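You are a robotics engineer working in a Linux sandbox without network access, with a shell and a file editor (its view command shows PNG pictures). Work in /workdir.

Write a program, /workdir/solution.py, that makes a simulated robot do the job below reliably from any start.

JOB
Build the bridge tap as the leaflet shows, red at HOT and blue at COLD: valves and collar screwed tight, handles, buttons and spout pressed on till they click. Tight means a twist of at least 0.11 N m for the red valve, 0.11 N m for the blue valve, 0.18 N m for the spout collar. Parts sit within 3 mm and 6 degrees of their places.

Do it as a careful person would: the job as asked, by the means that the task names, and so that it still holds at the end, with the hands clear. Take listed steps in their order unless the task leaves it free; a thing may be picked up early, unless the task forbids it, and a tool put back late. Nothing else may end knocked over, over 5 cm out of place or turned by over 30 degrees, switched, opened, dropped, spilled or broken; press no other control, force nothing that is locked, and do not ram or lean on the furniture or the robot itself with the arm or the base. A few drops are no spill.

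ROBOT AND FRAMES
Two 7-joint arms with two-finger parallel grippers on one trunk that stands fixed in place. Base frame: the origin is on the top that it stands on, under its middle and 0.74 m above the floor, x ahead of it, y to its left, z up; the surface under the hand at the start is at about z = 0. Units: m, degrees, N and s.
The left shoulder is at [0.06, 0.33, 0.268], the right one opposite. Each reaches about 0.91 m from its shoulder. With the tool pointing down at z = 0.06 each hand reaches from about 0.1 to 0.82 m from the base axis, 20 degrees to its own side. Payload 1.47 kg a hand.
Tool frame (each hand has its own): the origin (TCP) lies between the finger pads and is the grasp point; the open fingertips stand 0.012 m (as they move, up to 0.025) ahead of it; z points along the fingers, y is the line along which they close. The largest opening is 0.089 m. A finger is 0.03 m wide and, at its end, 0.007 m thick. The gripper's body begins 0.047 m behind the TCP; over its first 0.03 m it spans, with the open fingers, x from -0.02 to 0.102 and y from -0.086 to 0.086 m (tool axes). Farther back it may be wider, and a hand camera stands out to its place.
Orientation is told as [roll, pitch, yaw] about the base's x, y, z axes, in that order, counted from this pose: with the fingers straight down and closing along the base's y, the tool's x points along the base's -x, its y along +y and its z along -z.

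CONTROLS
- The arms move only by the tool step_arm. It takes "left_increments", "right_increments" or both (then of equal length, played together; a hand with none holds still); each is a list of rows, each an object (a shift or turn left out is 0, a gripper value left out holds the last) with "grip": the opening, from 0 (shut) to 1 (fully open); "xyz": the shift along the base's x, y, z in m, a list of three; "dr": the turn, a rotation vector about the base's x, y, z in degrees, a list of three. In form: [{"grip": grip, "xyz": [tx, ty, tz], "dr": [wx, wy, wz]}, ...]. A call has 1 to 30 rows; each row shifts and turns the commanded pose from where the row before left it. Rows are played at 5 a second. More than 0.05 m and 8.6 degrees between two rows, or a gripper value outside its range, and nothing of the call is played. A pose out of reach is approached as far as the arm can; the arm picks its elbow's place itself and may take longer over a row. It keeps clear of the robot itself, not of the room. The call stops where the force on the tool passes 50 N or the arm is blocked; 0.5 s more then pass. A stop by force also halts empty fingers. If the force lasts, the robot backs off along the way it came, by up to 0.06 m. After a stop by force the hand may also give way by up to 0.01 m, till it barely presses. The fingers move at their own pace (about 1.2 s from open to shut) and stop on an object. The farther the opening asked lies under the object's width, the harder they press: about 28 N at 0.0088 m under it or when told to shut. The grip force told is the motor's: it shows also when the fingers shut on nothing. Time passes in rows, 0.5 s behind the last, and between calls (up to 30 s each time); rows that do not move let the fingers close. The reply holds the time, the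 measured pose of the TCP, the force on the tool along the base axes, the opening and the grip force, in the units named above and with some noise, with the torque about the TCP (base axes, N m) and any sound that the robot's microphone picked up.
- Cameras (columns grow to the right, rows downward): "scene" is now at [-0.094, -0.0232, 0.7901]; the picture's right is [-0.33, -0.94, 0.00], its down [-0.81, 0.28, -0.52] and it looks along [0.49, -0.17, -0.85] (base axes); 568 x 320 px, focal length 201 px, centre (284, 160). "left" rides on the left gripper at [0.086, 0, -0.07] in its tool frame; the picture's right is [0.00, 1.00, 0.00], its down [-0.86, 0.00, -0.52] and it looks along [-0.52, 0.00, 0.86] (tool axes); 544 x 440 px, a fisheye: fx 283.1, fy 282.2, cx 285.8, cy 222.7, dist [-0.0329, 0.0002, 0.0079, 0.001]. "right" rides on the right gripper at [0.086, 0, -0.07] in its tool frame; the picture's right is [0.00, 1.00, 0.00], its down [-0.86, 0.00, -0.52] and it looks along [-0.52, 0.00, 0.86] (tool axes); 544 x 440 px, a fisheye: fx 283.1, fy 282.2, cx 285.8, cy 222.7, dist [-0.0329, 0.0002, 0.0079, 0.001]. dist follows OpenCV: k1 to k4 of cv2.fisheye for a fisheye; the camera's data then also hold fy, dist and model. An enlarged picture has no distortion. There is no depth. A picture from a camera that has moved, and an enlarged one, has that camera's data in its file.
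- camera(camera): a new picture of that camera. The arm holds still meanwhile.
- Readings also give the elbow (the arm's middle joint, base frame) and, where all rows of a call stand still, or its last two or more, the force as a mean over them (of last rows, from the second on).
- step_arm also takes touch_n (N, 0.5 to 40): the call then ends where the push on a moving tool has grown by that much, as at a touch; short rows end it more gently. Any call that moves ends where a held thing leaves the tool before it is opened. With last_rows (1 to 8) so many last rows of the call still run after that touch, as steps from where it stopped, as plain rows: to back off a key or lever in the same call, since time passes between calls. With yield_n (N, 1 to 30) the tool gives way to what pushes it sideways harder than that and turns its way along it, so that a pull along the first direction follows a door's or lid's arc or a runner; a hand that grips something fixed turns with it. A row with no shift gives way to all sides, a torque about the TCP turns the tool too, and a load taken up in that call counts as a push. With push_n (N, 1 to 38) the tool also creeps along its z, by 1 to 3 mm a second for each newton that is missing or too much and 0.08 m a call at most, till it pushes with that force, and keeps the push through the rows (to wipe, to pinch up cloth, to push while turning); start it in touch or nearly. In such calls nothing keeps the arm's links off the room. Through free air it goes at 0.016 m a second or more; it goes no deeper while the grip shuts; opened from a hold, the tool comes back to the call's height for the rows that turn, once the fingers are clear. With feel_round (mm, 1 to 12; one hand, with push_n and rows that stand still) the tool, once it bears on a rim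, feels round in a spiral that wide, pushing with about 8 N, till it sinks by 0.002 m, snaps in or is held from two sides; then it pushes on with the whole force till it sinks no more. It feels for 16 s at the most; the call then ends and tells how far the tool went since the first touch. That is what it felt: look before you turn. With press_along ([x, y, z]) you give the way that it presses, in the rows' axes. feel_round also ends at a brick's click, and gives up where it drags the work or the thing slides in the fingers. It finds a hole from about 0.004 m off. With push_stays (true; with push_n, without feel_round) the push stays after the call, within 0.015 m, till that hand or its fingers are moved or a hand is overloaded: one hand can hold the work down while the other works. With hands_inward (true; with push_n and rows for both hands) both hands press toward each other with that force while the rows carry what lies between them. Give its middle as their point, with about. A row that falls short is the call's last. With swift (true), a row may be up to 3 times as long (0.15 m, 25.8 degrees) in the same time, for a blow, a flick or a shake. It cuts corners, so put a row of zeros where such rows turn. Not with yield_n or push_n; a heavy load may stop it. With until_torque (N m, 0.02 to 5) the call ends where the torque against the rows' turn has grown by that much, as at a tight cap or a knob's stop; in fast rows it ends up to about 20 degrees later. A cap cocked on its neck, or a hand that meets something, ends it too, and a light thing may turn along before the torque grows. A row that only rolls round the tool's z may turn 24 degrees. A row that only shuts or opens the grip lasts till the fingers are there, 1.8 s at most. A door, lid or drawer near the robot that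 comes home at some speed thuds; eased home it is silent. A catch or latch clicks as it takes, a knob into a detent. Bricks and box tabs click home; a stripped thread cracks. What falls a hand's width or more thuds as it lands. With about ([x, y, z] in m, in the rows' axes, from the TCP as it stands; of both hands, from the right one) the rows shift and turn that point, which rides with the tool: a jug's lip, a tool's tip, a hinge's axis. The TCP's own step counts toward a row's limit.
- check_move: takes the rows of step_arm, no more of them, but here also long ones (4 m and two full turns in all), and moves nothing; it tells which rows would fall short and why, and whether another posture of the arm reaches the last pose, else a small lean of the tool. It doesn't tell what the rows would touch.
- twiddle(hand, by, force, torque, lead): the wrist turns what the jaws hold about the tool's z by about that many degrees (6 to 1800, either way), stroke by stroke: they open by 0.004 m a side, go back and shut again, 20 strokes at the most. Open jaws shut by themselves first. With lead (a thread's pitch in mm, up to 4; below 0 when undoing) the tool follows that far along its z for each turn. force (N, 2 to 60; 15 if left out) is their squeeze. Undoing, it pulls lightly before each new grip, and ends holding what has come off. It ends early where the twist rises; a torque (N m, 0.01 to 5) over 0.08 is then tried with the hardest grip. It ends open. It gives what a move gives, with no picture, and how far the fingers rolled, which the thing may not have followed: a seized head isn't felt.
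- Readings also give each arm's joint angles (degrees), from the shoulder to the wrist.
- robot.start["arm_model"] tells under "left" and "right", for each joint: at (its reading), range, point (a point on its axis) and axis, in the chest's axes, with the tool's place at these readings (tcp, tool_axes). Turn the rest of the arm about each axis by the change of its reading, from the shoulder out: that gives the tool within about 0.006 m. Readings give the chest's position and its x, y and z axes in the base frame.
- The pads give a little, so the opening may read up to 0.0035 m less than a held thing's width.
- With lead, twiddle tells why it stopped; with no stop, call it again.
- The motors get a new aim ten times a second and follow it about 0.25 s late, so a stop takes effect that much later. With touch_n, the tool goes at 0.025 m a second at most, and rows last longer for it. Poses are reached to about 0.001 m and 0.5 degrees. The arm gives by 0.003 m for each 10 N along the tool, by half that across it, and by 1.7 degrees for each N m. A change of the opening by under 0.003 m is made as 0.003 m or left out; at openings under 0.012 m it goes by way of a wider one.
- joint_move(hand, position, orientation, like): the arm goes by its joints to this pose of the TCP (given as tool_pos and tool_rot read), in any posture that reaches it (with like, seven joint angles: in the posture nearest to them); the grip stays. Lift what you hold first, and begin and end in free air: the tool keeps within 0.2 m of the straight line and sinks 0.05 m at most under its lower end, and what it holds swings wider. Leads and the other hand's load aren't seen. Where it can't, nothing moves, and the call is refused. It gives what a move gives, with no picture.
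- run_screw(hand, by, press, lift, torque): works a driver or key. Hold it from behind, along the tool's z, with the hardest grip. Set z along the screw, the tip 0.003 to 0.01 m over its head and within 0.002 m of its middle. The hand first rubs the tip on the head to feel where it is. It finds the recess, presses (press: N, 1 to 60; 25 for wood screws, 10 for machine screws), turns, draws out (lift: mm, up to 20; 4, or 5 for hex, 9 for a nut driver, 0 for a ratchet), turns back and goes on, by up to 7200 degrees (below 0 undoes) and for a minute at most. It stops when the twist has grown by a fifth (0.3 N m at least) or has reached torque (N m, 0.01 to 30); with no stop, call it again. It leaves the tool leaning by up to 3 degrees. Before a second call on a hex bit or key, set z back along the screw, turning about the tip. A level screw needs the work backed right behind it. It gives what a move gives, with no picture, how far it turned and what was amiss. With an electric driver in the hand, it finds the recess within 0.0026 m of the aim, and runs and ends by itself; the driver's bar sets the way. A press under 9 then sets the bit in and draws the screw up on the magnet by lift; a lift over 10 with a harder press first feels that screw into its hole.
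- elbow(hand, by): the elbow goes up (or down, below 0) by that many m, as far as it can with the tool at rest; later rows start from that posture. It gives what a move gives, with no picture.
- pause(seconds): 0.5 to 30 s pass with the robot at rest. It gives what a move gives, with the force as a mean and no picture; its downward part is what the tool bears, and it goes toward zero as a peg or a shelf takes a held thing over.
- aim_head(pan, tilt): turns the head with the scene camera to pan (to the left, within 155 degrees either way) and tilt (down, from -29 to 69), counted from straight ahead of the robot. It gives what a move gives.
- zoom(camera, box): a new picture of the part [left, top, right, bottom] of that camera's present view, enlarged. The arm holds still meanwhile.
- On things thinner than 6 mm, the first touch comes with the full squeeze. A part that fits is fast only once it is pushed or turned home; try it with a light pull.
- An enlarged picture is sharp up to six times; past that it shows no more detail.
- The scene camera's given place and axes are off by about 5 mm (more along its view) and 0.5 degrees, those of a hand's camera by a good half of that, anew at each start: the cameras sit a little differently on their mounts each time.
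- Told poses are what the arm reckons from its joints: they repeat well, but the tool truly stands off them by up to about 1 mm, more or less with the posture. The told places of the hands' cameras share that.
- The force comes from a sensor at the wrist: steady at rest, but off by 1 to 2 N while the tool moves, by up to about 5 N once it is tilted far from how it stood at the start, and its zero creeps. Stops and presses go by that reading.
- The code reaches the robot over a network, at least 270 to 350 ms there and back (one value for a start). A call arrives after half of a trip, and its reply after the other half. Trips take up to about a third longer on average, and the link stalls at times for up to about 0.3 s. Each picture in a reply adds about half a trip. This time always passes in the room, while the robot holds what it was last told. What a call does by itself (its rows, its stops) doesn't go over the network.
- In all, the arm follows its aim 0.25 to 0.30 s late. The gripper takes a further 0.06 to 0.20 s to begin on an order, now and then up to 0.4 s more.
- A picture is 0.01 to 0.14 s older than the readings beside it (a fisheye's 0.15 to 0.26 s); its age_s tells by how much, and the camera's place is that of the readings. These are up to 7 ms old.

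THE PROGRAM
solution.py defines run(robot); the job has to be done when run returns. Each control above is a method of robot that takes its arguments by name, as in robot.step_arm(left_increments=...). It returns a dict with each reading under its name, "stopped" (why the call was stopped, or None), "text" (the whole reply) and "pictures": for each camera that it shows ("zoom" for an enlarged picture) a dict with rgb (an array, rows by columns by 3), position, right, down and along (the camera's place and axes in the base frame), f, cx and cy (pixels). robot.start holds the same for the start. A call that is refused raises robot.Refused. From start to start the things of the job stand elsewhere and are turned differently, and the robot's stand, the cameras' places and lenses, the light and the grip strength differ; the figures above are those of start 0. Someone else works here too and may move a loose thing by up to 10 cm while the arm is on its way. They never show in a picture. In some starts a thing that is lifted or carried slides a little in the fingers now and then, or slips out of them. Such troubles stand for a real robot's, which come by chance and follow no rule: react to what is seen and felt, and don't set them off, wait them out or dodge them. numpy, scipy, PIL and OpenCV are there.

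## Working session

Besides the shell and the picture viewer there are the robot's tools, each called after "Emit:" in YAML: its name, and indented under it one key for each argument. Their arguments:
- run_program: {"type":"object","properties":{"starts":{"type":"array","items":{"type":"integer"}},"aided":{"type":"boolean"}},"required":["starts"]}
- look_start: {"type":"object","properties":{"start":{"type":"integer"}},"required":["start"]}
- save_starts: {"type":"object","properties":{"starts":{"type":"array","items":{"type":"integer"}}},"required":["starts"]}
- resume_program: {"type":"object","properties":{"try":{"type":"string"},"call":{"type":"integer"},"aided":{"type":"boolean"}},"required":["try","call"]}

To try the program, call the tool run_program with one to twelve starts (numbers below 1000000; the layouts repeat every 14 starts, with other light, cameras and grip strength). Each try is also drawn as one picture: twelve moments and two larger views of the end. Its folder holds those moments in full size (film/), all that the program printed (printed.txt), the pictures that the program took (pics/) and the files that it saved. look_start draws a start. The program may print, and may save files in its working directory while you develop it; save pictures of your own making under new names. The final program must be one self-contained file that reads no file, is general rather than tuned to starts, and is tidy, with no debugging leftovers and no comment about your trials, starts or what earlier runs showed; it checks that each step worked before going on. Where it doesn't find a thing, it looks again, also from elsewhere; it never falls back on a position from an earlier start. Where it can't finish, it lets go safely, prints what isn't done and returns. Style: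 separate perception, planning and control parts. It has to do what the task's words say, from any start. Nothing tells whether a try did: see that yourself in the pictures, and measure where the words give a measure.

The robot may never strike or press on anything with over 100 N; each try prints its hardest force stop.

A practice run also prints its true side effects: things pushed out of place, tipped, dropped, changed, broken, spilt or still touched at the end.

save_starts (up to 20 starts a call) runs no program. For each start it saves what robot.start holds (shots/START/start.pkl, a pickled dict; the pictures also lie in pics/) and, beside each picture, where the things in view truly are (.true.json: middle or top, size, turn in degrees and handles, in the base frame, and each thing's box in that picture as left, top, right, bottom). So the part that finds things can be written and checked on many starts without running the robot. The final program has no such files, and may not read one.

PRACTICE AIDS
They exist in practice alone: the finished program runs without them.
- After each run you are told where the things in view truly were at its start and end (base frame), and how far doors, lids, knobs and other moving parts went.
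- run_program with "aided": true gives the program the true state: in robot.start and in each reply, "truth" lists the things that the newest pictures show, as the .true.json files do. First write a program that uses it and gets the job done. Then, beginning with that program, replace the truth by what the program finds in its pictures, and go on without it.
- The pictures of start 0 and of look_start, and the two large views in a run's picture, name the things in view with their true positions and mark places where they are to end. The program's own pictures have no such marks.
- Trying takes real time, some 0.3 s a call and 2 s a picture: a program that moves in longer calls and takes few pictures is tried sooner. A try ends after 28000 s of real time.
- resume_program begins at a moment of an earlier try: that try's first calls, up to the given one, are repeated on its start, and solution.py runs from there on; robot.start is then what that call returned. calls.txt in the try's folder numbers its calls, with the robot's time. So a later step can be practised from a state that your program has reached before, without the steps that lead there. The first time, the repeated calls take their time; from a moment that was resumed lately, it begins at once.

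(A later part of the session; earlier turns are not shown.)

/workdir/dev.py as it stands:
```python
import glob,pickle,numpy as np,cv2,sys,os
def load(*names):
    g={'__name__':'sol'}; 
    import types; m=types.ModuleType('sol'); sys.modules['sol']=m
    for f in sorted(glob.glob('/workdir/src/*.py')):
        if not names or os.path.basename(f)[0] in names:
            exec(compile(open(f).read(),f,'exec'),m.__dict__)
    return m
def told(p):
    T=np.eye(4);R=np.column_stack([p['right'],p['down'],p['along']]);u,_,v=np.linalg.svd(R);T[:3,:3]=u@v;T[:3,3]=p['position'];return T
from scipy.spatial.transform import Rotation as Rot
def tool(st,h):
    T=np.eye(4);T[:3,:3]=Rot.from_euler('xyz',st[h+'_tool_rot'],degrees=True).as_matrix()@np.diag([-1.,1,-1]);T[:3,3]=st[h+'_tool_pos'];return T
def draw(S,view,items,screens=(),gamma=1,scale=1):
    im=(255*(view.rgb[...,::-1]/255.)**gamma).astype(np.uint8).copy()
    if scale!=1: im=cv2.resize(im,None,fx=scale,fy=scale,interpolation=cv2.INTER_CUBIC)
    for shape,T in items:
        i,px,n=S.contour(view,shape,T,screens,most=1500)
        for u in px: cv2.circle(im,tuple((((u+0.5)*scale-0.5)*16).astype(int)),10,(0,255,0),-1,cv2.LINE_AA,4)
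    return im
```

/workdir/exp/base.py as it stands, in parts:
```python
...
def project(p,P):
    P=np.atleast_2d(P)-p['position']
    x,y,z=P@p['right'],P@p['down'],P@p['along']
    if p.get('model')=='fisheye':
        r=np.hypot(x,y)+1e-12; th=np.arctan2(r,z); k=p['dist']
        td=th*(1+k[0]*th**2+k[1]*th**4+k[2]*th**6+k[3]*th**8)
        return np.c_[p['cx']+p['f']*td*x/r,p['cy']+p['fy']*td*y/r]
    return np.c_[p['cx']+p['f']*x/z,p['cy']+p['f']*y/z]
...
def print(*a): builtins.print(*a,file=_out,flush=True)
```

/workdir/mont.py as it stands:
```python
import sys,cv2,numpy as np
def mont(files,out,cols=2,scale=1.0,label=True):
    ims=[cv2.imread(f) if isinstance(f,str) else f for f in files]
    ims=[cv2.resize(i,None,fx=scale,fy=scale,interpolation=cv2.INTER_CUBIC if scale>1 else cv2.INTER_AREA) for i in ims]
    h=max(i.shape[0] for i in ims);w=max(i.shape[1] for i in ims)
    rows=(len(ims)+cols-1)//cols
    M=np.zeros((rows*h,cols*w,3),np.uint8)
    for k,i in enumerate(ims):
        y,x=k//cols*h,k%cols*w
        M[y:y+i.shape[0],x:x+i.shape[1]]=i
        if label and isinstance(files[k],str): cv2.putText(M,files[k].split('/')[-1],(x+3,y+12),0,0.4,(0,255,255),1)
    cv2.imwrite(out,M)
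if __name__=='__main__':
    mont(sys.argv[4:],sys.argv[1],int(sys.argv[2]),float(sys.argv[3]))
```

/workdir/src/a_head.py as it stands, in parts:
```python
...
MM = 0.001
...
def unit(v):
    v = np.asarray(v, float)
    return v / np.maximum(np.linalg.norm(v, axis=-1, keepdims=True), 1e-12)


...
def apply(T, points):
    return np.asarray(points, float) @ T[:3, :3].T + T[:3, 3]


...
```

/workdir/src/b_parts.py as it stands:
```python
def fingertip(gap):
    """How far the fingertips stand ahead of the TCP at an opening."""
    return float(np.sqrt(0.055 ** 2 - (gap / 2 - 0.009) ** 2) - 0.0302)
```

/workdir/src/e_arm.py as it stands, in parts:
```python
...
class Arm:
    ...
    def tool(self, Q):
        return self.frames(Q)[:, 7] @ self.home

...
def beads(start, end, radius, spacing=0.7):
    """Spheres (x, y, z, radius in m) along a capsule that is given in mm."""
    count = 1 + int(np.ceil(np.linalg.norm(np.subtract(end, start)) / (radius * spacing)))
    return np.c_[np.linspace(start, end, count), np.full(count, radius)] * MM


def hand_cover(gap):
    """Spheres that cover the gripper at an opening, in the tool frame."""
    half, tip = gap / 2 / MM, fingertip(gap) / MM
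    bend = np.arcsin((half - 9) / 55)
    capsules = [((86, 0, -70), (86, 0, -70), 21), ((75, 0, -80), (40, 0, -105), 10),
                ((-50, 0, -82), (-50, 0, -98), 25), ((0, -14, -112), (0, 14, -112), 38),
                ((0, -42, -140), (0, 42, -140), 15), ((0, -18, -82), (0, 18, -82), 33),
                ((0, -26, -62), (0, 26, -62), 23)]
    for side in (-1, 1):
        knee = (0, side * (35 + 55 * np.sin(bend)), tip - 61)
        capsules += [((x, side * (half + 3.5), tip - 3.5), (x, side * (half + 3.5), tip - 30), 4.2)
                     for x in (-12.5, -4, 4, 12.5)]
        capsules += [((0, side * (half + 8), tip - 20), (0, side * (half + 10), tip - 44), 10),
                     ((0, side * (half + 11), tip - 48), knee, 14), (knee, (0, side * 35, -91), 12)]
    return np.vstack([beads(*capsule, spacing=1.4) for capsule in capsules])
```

View /workdir/m.png

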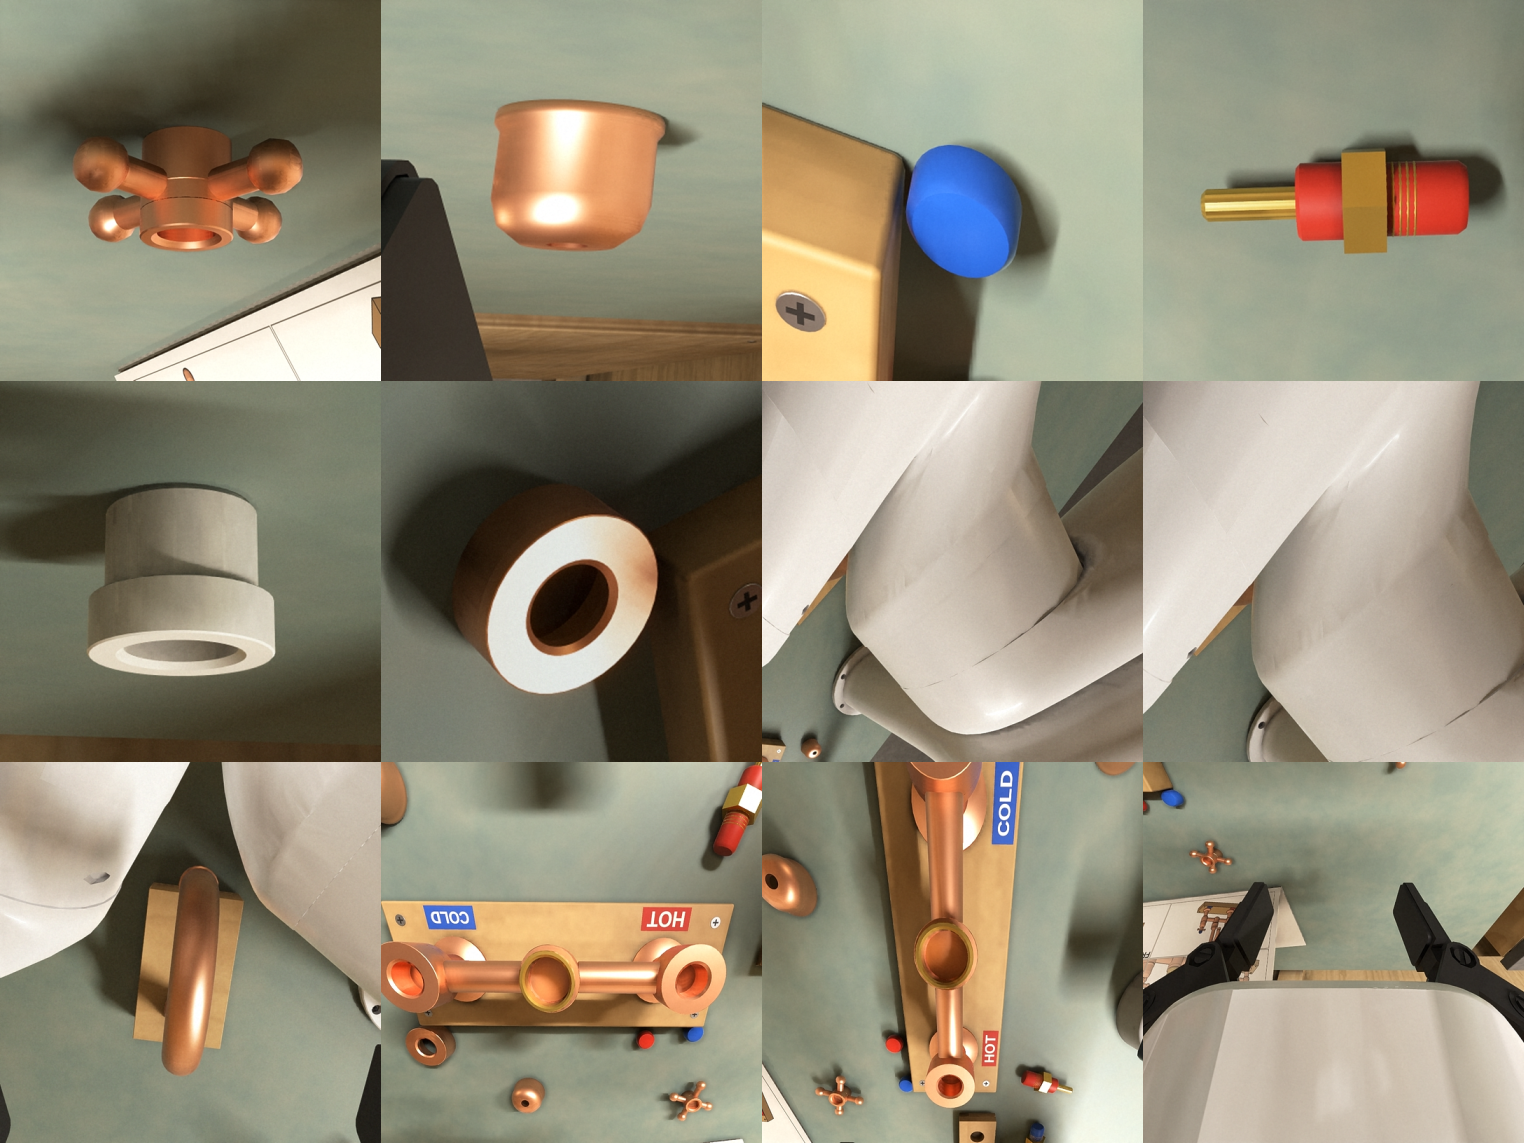

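View /workdir/m2.png

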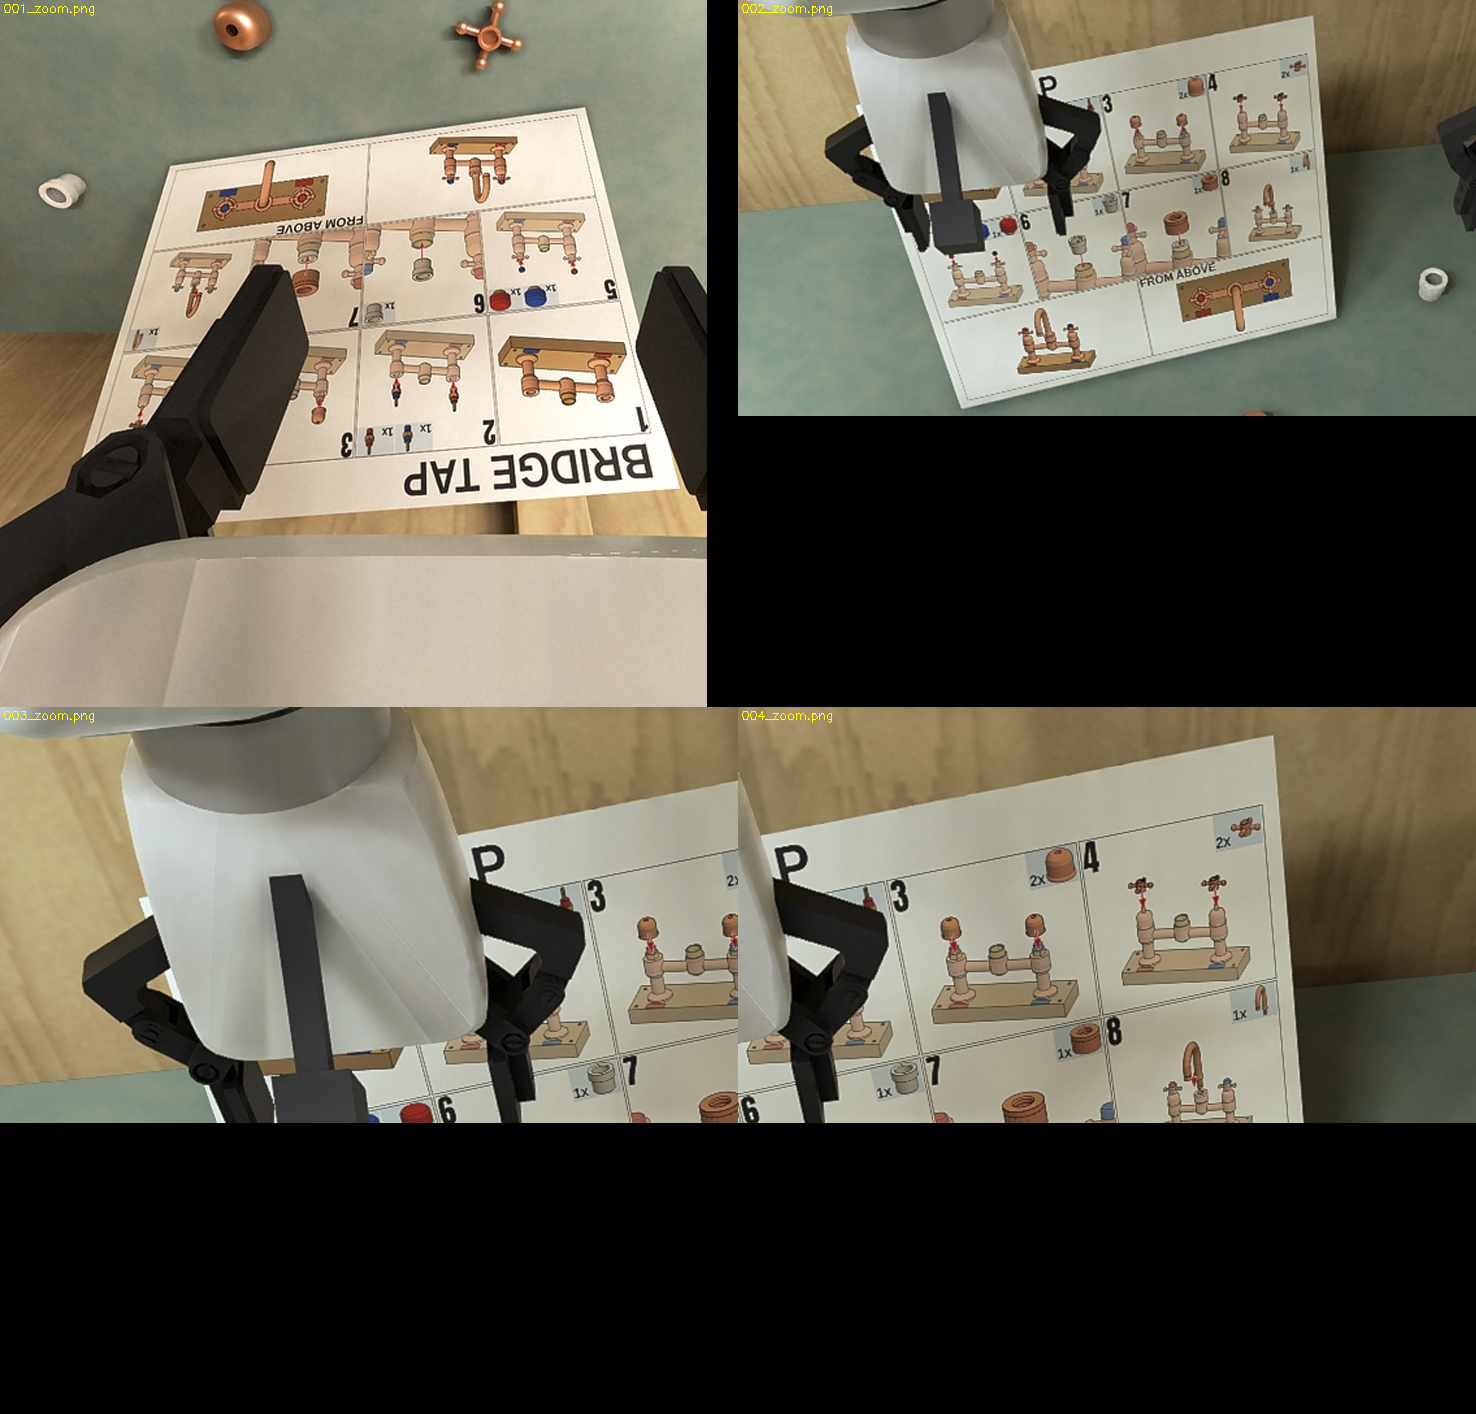

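```bash
cd /workdir && python3 - <<'E'
s=open('src/e_arm.py').read()
i=s.index('def hand_cover')
s=s[:i]+'''def hand_cover(gap):
    """Spheres that cover the gripper at an opening, in the tool frame."""
    half, tip = gap / 2 / MM, fingertip(gap) / MM
    swing = np.arcsin((half - 9) / 55) + 0.4
    capsules = [((89, 0, -79), (89, 0, -79), 23), ((75, 0, -90), (40, 0, -115), 10),
                ((-46, 0, -82), (-46, 0, -98), 22), ((0, -14, -112), (0, 14, -112), 38),
                ((0, -42, -146), (0, 42, -146), 15), ((0, -18, -82), (0, 18, -82), 33),
                ((0, -26, -62), (0, 26, -62), 23)]
    for side in (-1, 1):
        knee = (0, side * (35 + 44 * np.sin(swing)), -91 + 44 * np.cos(swing))
        capsules += [((x, side * (half + 3.5), tip - 3.8), (x, side * (half + 3.5), tip - 30), 4.0)
                     for x in (-12.5, -4, 4, 12.5)]
        capsules += [((0, side * (half + 6), tip - 19), (0, side * (half + 10), tip - 44), 9.5),
                     ((0, side * (half + 12), tip - 48), knee, 14), (knee, (0, side * 35, -91), 13)]
    return np.vstack([beads(*capsule, spacing=1.4) for capsule in capsules])


'''
open('src/e_arm.py','w').write(s)
E
cat > ov.py <<'E'
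from dev import *
from mont import mont
exec(open('exp/base.py').read().split('class X')[0])
S=load('a','b','e')
L=pickle.load(open('runs/006_start1/log.pkl','rb'))
def over(p,B,sc=1):
    im=cv2.resize((255*(p['rgb'][...,::-1]/255.)**0.6).astype(np.uint8),None,fx=sc,fy=sc); m=np.zeros(im.shape[:2],np.uint8)
    u=S.unit(np.random.randn(300,3))
    for b in B: cv2.fillConvexPoly(m,cv2.convexHull((project(p,b[:3]+u*b[3])*sc).astype(np.int32)),255)
    cv2.drawContours(im,cv2.findContours(m,cv2.RETR_LIST,1)[0],-1,(0,0,255),1); return im
ims=[]
for i in (21,22,23):
    B=S.hand_cover(L[i]['st']['left_finger_gap']); B[:,:3]=S.apply(tool(L[i]['st'],'left'),B[:,:3]); ims.append(over(L[i]['pic'],B)[:440])
print(len(B))
mont(ims,'m.png',3,0.9)
E
python3 ov.py; python3 mont.py m2.png 3 0.9 shots/{0,3,8,1,2,7,11,6,10}/pics/000_scene.png
```

```text
90
```

View /workdir/m.png

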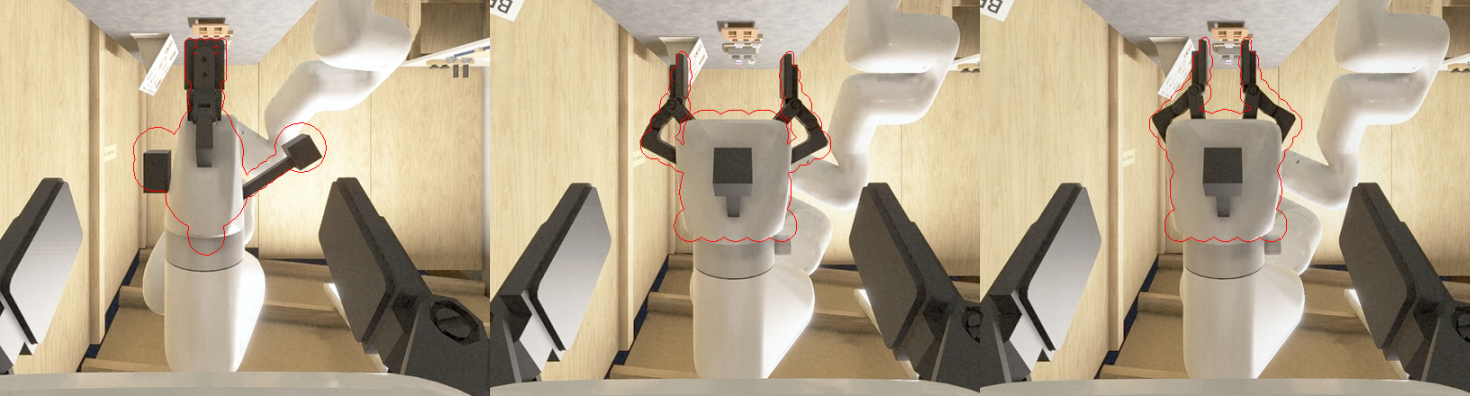

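View /workdir/m2.png

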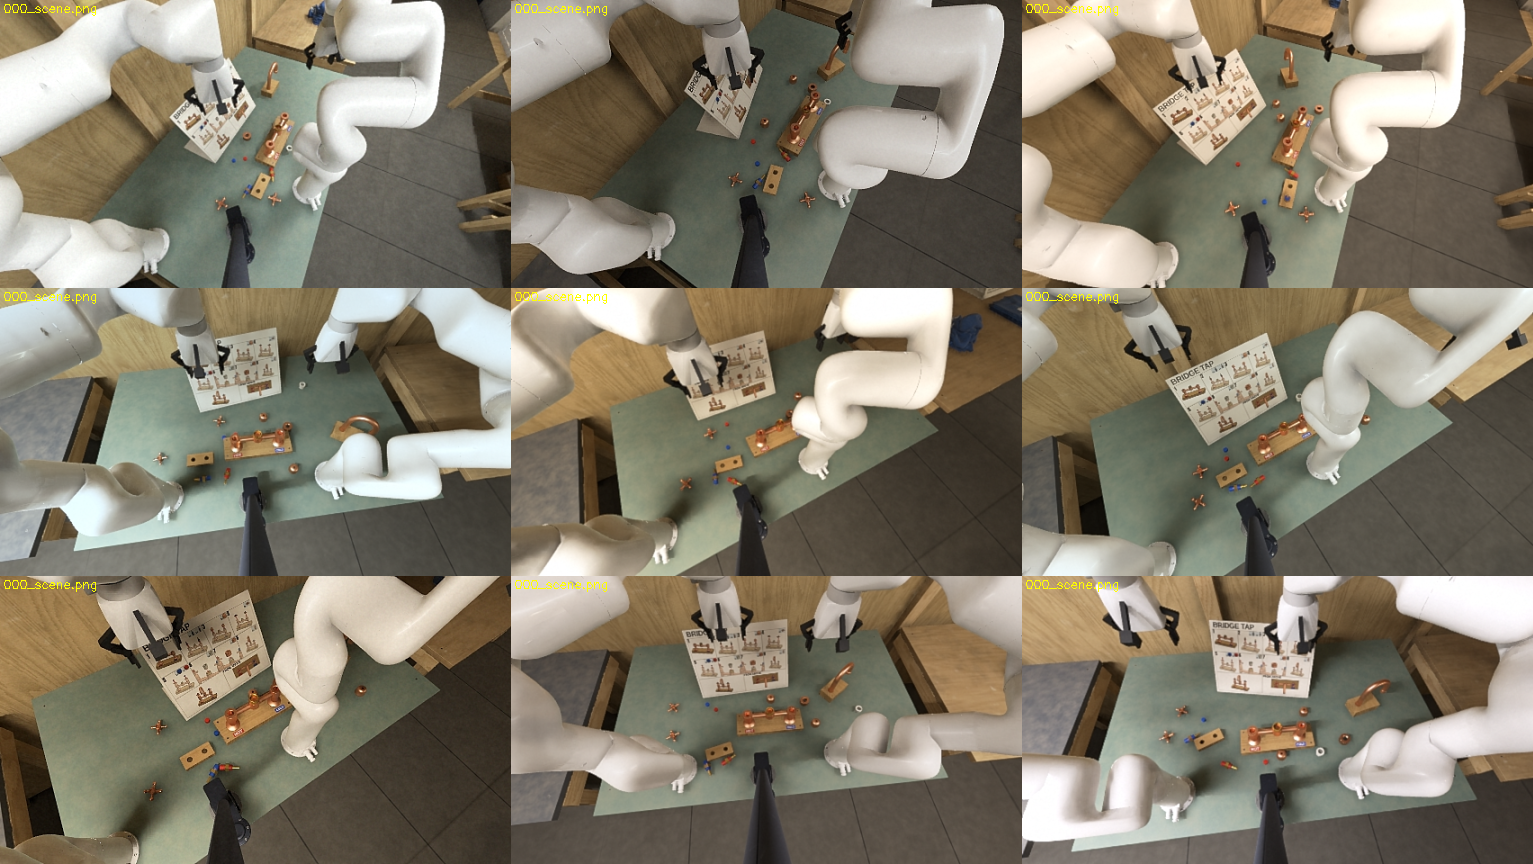

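```bash
cd /workdir && python3 - <<'E'
import pickle,json
d=pickle.load(open('shots/1/start.pkl','rb'))
print([k for k in d]); print(d['arm_model']['left']['range'],d['arm_model']['right']['range']); print(d['chest axes'])
print(json.load(open('shots/1/pics/000_scene.true.json')).keys())
print(json.load(open('shots/1/pics/000_scene.true.json'))['things'][:2])
print({k:v for k,v in d['pictures']['scene'].items() if k!='rgb'})
print({k:v for k,v in d['pictures']['left'].items() if k!='rgb'})
E
cat runs/007_start4/calls.txt | head -12; cat exp/e4.py | head -20
```

```text
['stopped', 'text', 't', 'left_tool_pos', 'left_tool_rot', 'left_contact_force', 'left_moment', 'left_finger_gap', 'left_grasp_force', 'left_joint angles', 'left_elbow', 'right_tool_pos', 'right_tool_rot', 'right_contact_force', 'right_moment', 'right_finger_gap', 'right_grasp_force', 'right_joint angles', 'right_elbow', 'chest position', 'chest axes', 'head pan, tilt', 'pictures', 'arm_model']
[[-175.0, 175.0], [-116.0, 118.0], [-175.0, 175.0], [-3.0, 181.0], [-175.0, 175.0], [-95.0, 178.0], [-175.0, 175.0]] [[-175.0, 175.0], [-116.0, 118.0], [-175.0, 175.0], [-3.0, 181.0], [-175.0, 175.0], [-95.0, 178.0], [-175.0, 175.0]]
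[[1.0, 0.0004, 0.0], [-0.0004, 1.0, 0.0], [0.0, 0.0, 1.0]]
dict_keys(['time_s', 'things'])
[{'name': 'valve shroud', 'centre': [0.108, -0.185, 0.016], 'size': [0.037, 0.037, 0.031], 'yaw': 39.0, 'tilt': 0, 'foot_top_z': [0.0, 0.031], 'box': [320, 195, 332, 207]}, {'name': 'valve shroud', 'centre': [0.371, -0.097, 0.016], 'size': [0.037, 0.037, 0.031], 'yaw': 42.0, 'tilt': 0, 'foot_top_z': [0.0, 0.031], 'box': [288, 139, 297, 149]}]
{'position': array([-0.0959, -0.008 ,  0.7849]), 'right': array([-0.1228, -0.9924,  0.    ]), 'down': array([-0.885 ,  0.1095, -0.4524]), 'along': array([ 0.449 , -0.0556, -0.8918]), 'f': 212.3, 'cx': 284.0, 'cy': 160.0, 'age_s': 0.116}
{'position': array([0.2928, 0.0979, 0.4013]), 'right': array([6.e-04, 1.e+00, 1.e-03]), 'down': array([ 0.8558, -0.001 ,  0.5172]), 'along': array([ 5.172e-01,  5.000e-04, -8.558e-01]), 'f': 283.1, 'cx': 285.8, 'cy': 222.7, 'fy': 282.2, 'dist': array([-0.0329,  0.0002,  0.0079,  0.001 ]), 'model': 'fisheye', 'age_s': 0.216}
1 5.1 s joint_move
2 11.3 s joint_move
3 13.1 s aim_head
4 13.5 s camera
5 13.9 s camera
6 15.9 s joint_move
7 17.4 s aim_head
8 17.7 s camera
9 18.1 s camera
10 24.5 s joint_move
11 25.8 s aim_head
12 26.1 s camera
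def run(robot):
    x=X(robot); rng=np.random.default_rng(1)
    chest=pose(robot.start['chest position'],np.array(robot.start['chest axes']).T)
    A={h:Arm(robot.start['arm_model'][h],chest) for h in HANDS}
    def jq(h,q):
        T=A[h].tool([q])[0]; r=x.jm(h,T[:3,3],T[:3,:3],q)
        if r: print('   asked',np.round(q,1),'diff',np.round(np.array(r[h+'_joint angles'])-q,1), r['text'][:0])
    for h,o in (('right','left'),('left','right')):
        s=A[h].sense
        T=pose([0.3,s*0.2,0.42],np.column_stack([[0,0,-1],[1,0,0],[0,-1,0]]) if s>0 else np.column_stack([[0,0,-1],[-1,0,0],[0,1,0]]))
        p,R=x.viewpose([0.15,-s*0.33,0.42],90*s+(-25*s),0,0.62); T=pose(p,R)
        Q,ok=A[o].solve(T,A[o].seeds(T),ease=0.3); Q=Q[ok&(A[o].slack(Q)>5)]
        q=Q[np.argmin(np.abs(Q[:,1:3]).sum(1))]; jq(o,q)
        for k in range(16):
            while 1:
                T=pose([rng.uniform(0.0,0.4),-s*rng.uniform(0.2,0.7),rng.uniform(0.32,0.42)],rot_of([rng.uniform(-25,25),rng.uniform(-25,25),rng.uniform(-180,180)]))
                Q,ok=A[h].solve(T,A[h].seeds(T),ease=0.3); Q=Q[ok&(A[h].slack(Q)>5)&(np.abs(Q[:,1])<50)&(np.abs(Q[:,4])<100)]
                if len(Q): break
            jq(h,Q[rng.integers(len(Q))])
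            x.call('aim_head',pan=-s*rng.uniform(30,75),tilt=rng.uniform(30,55))
```

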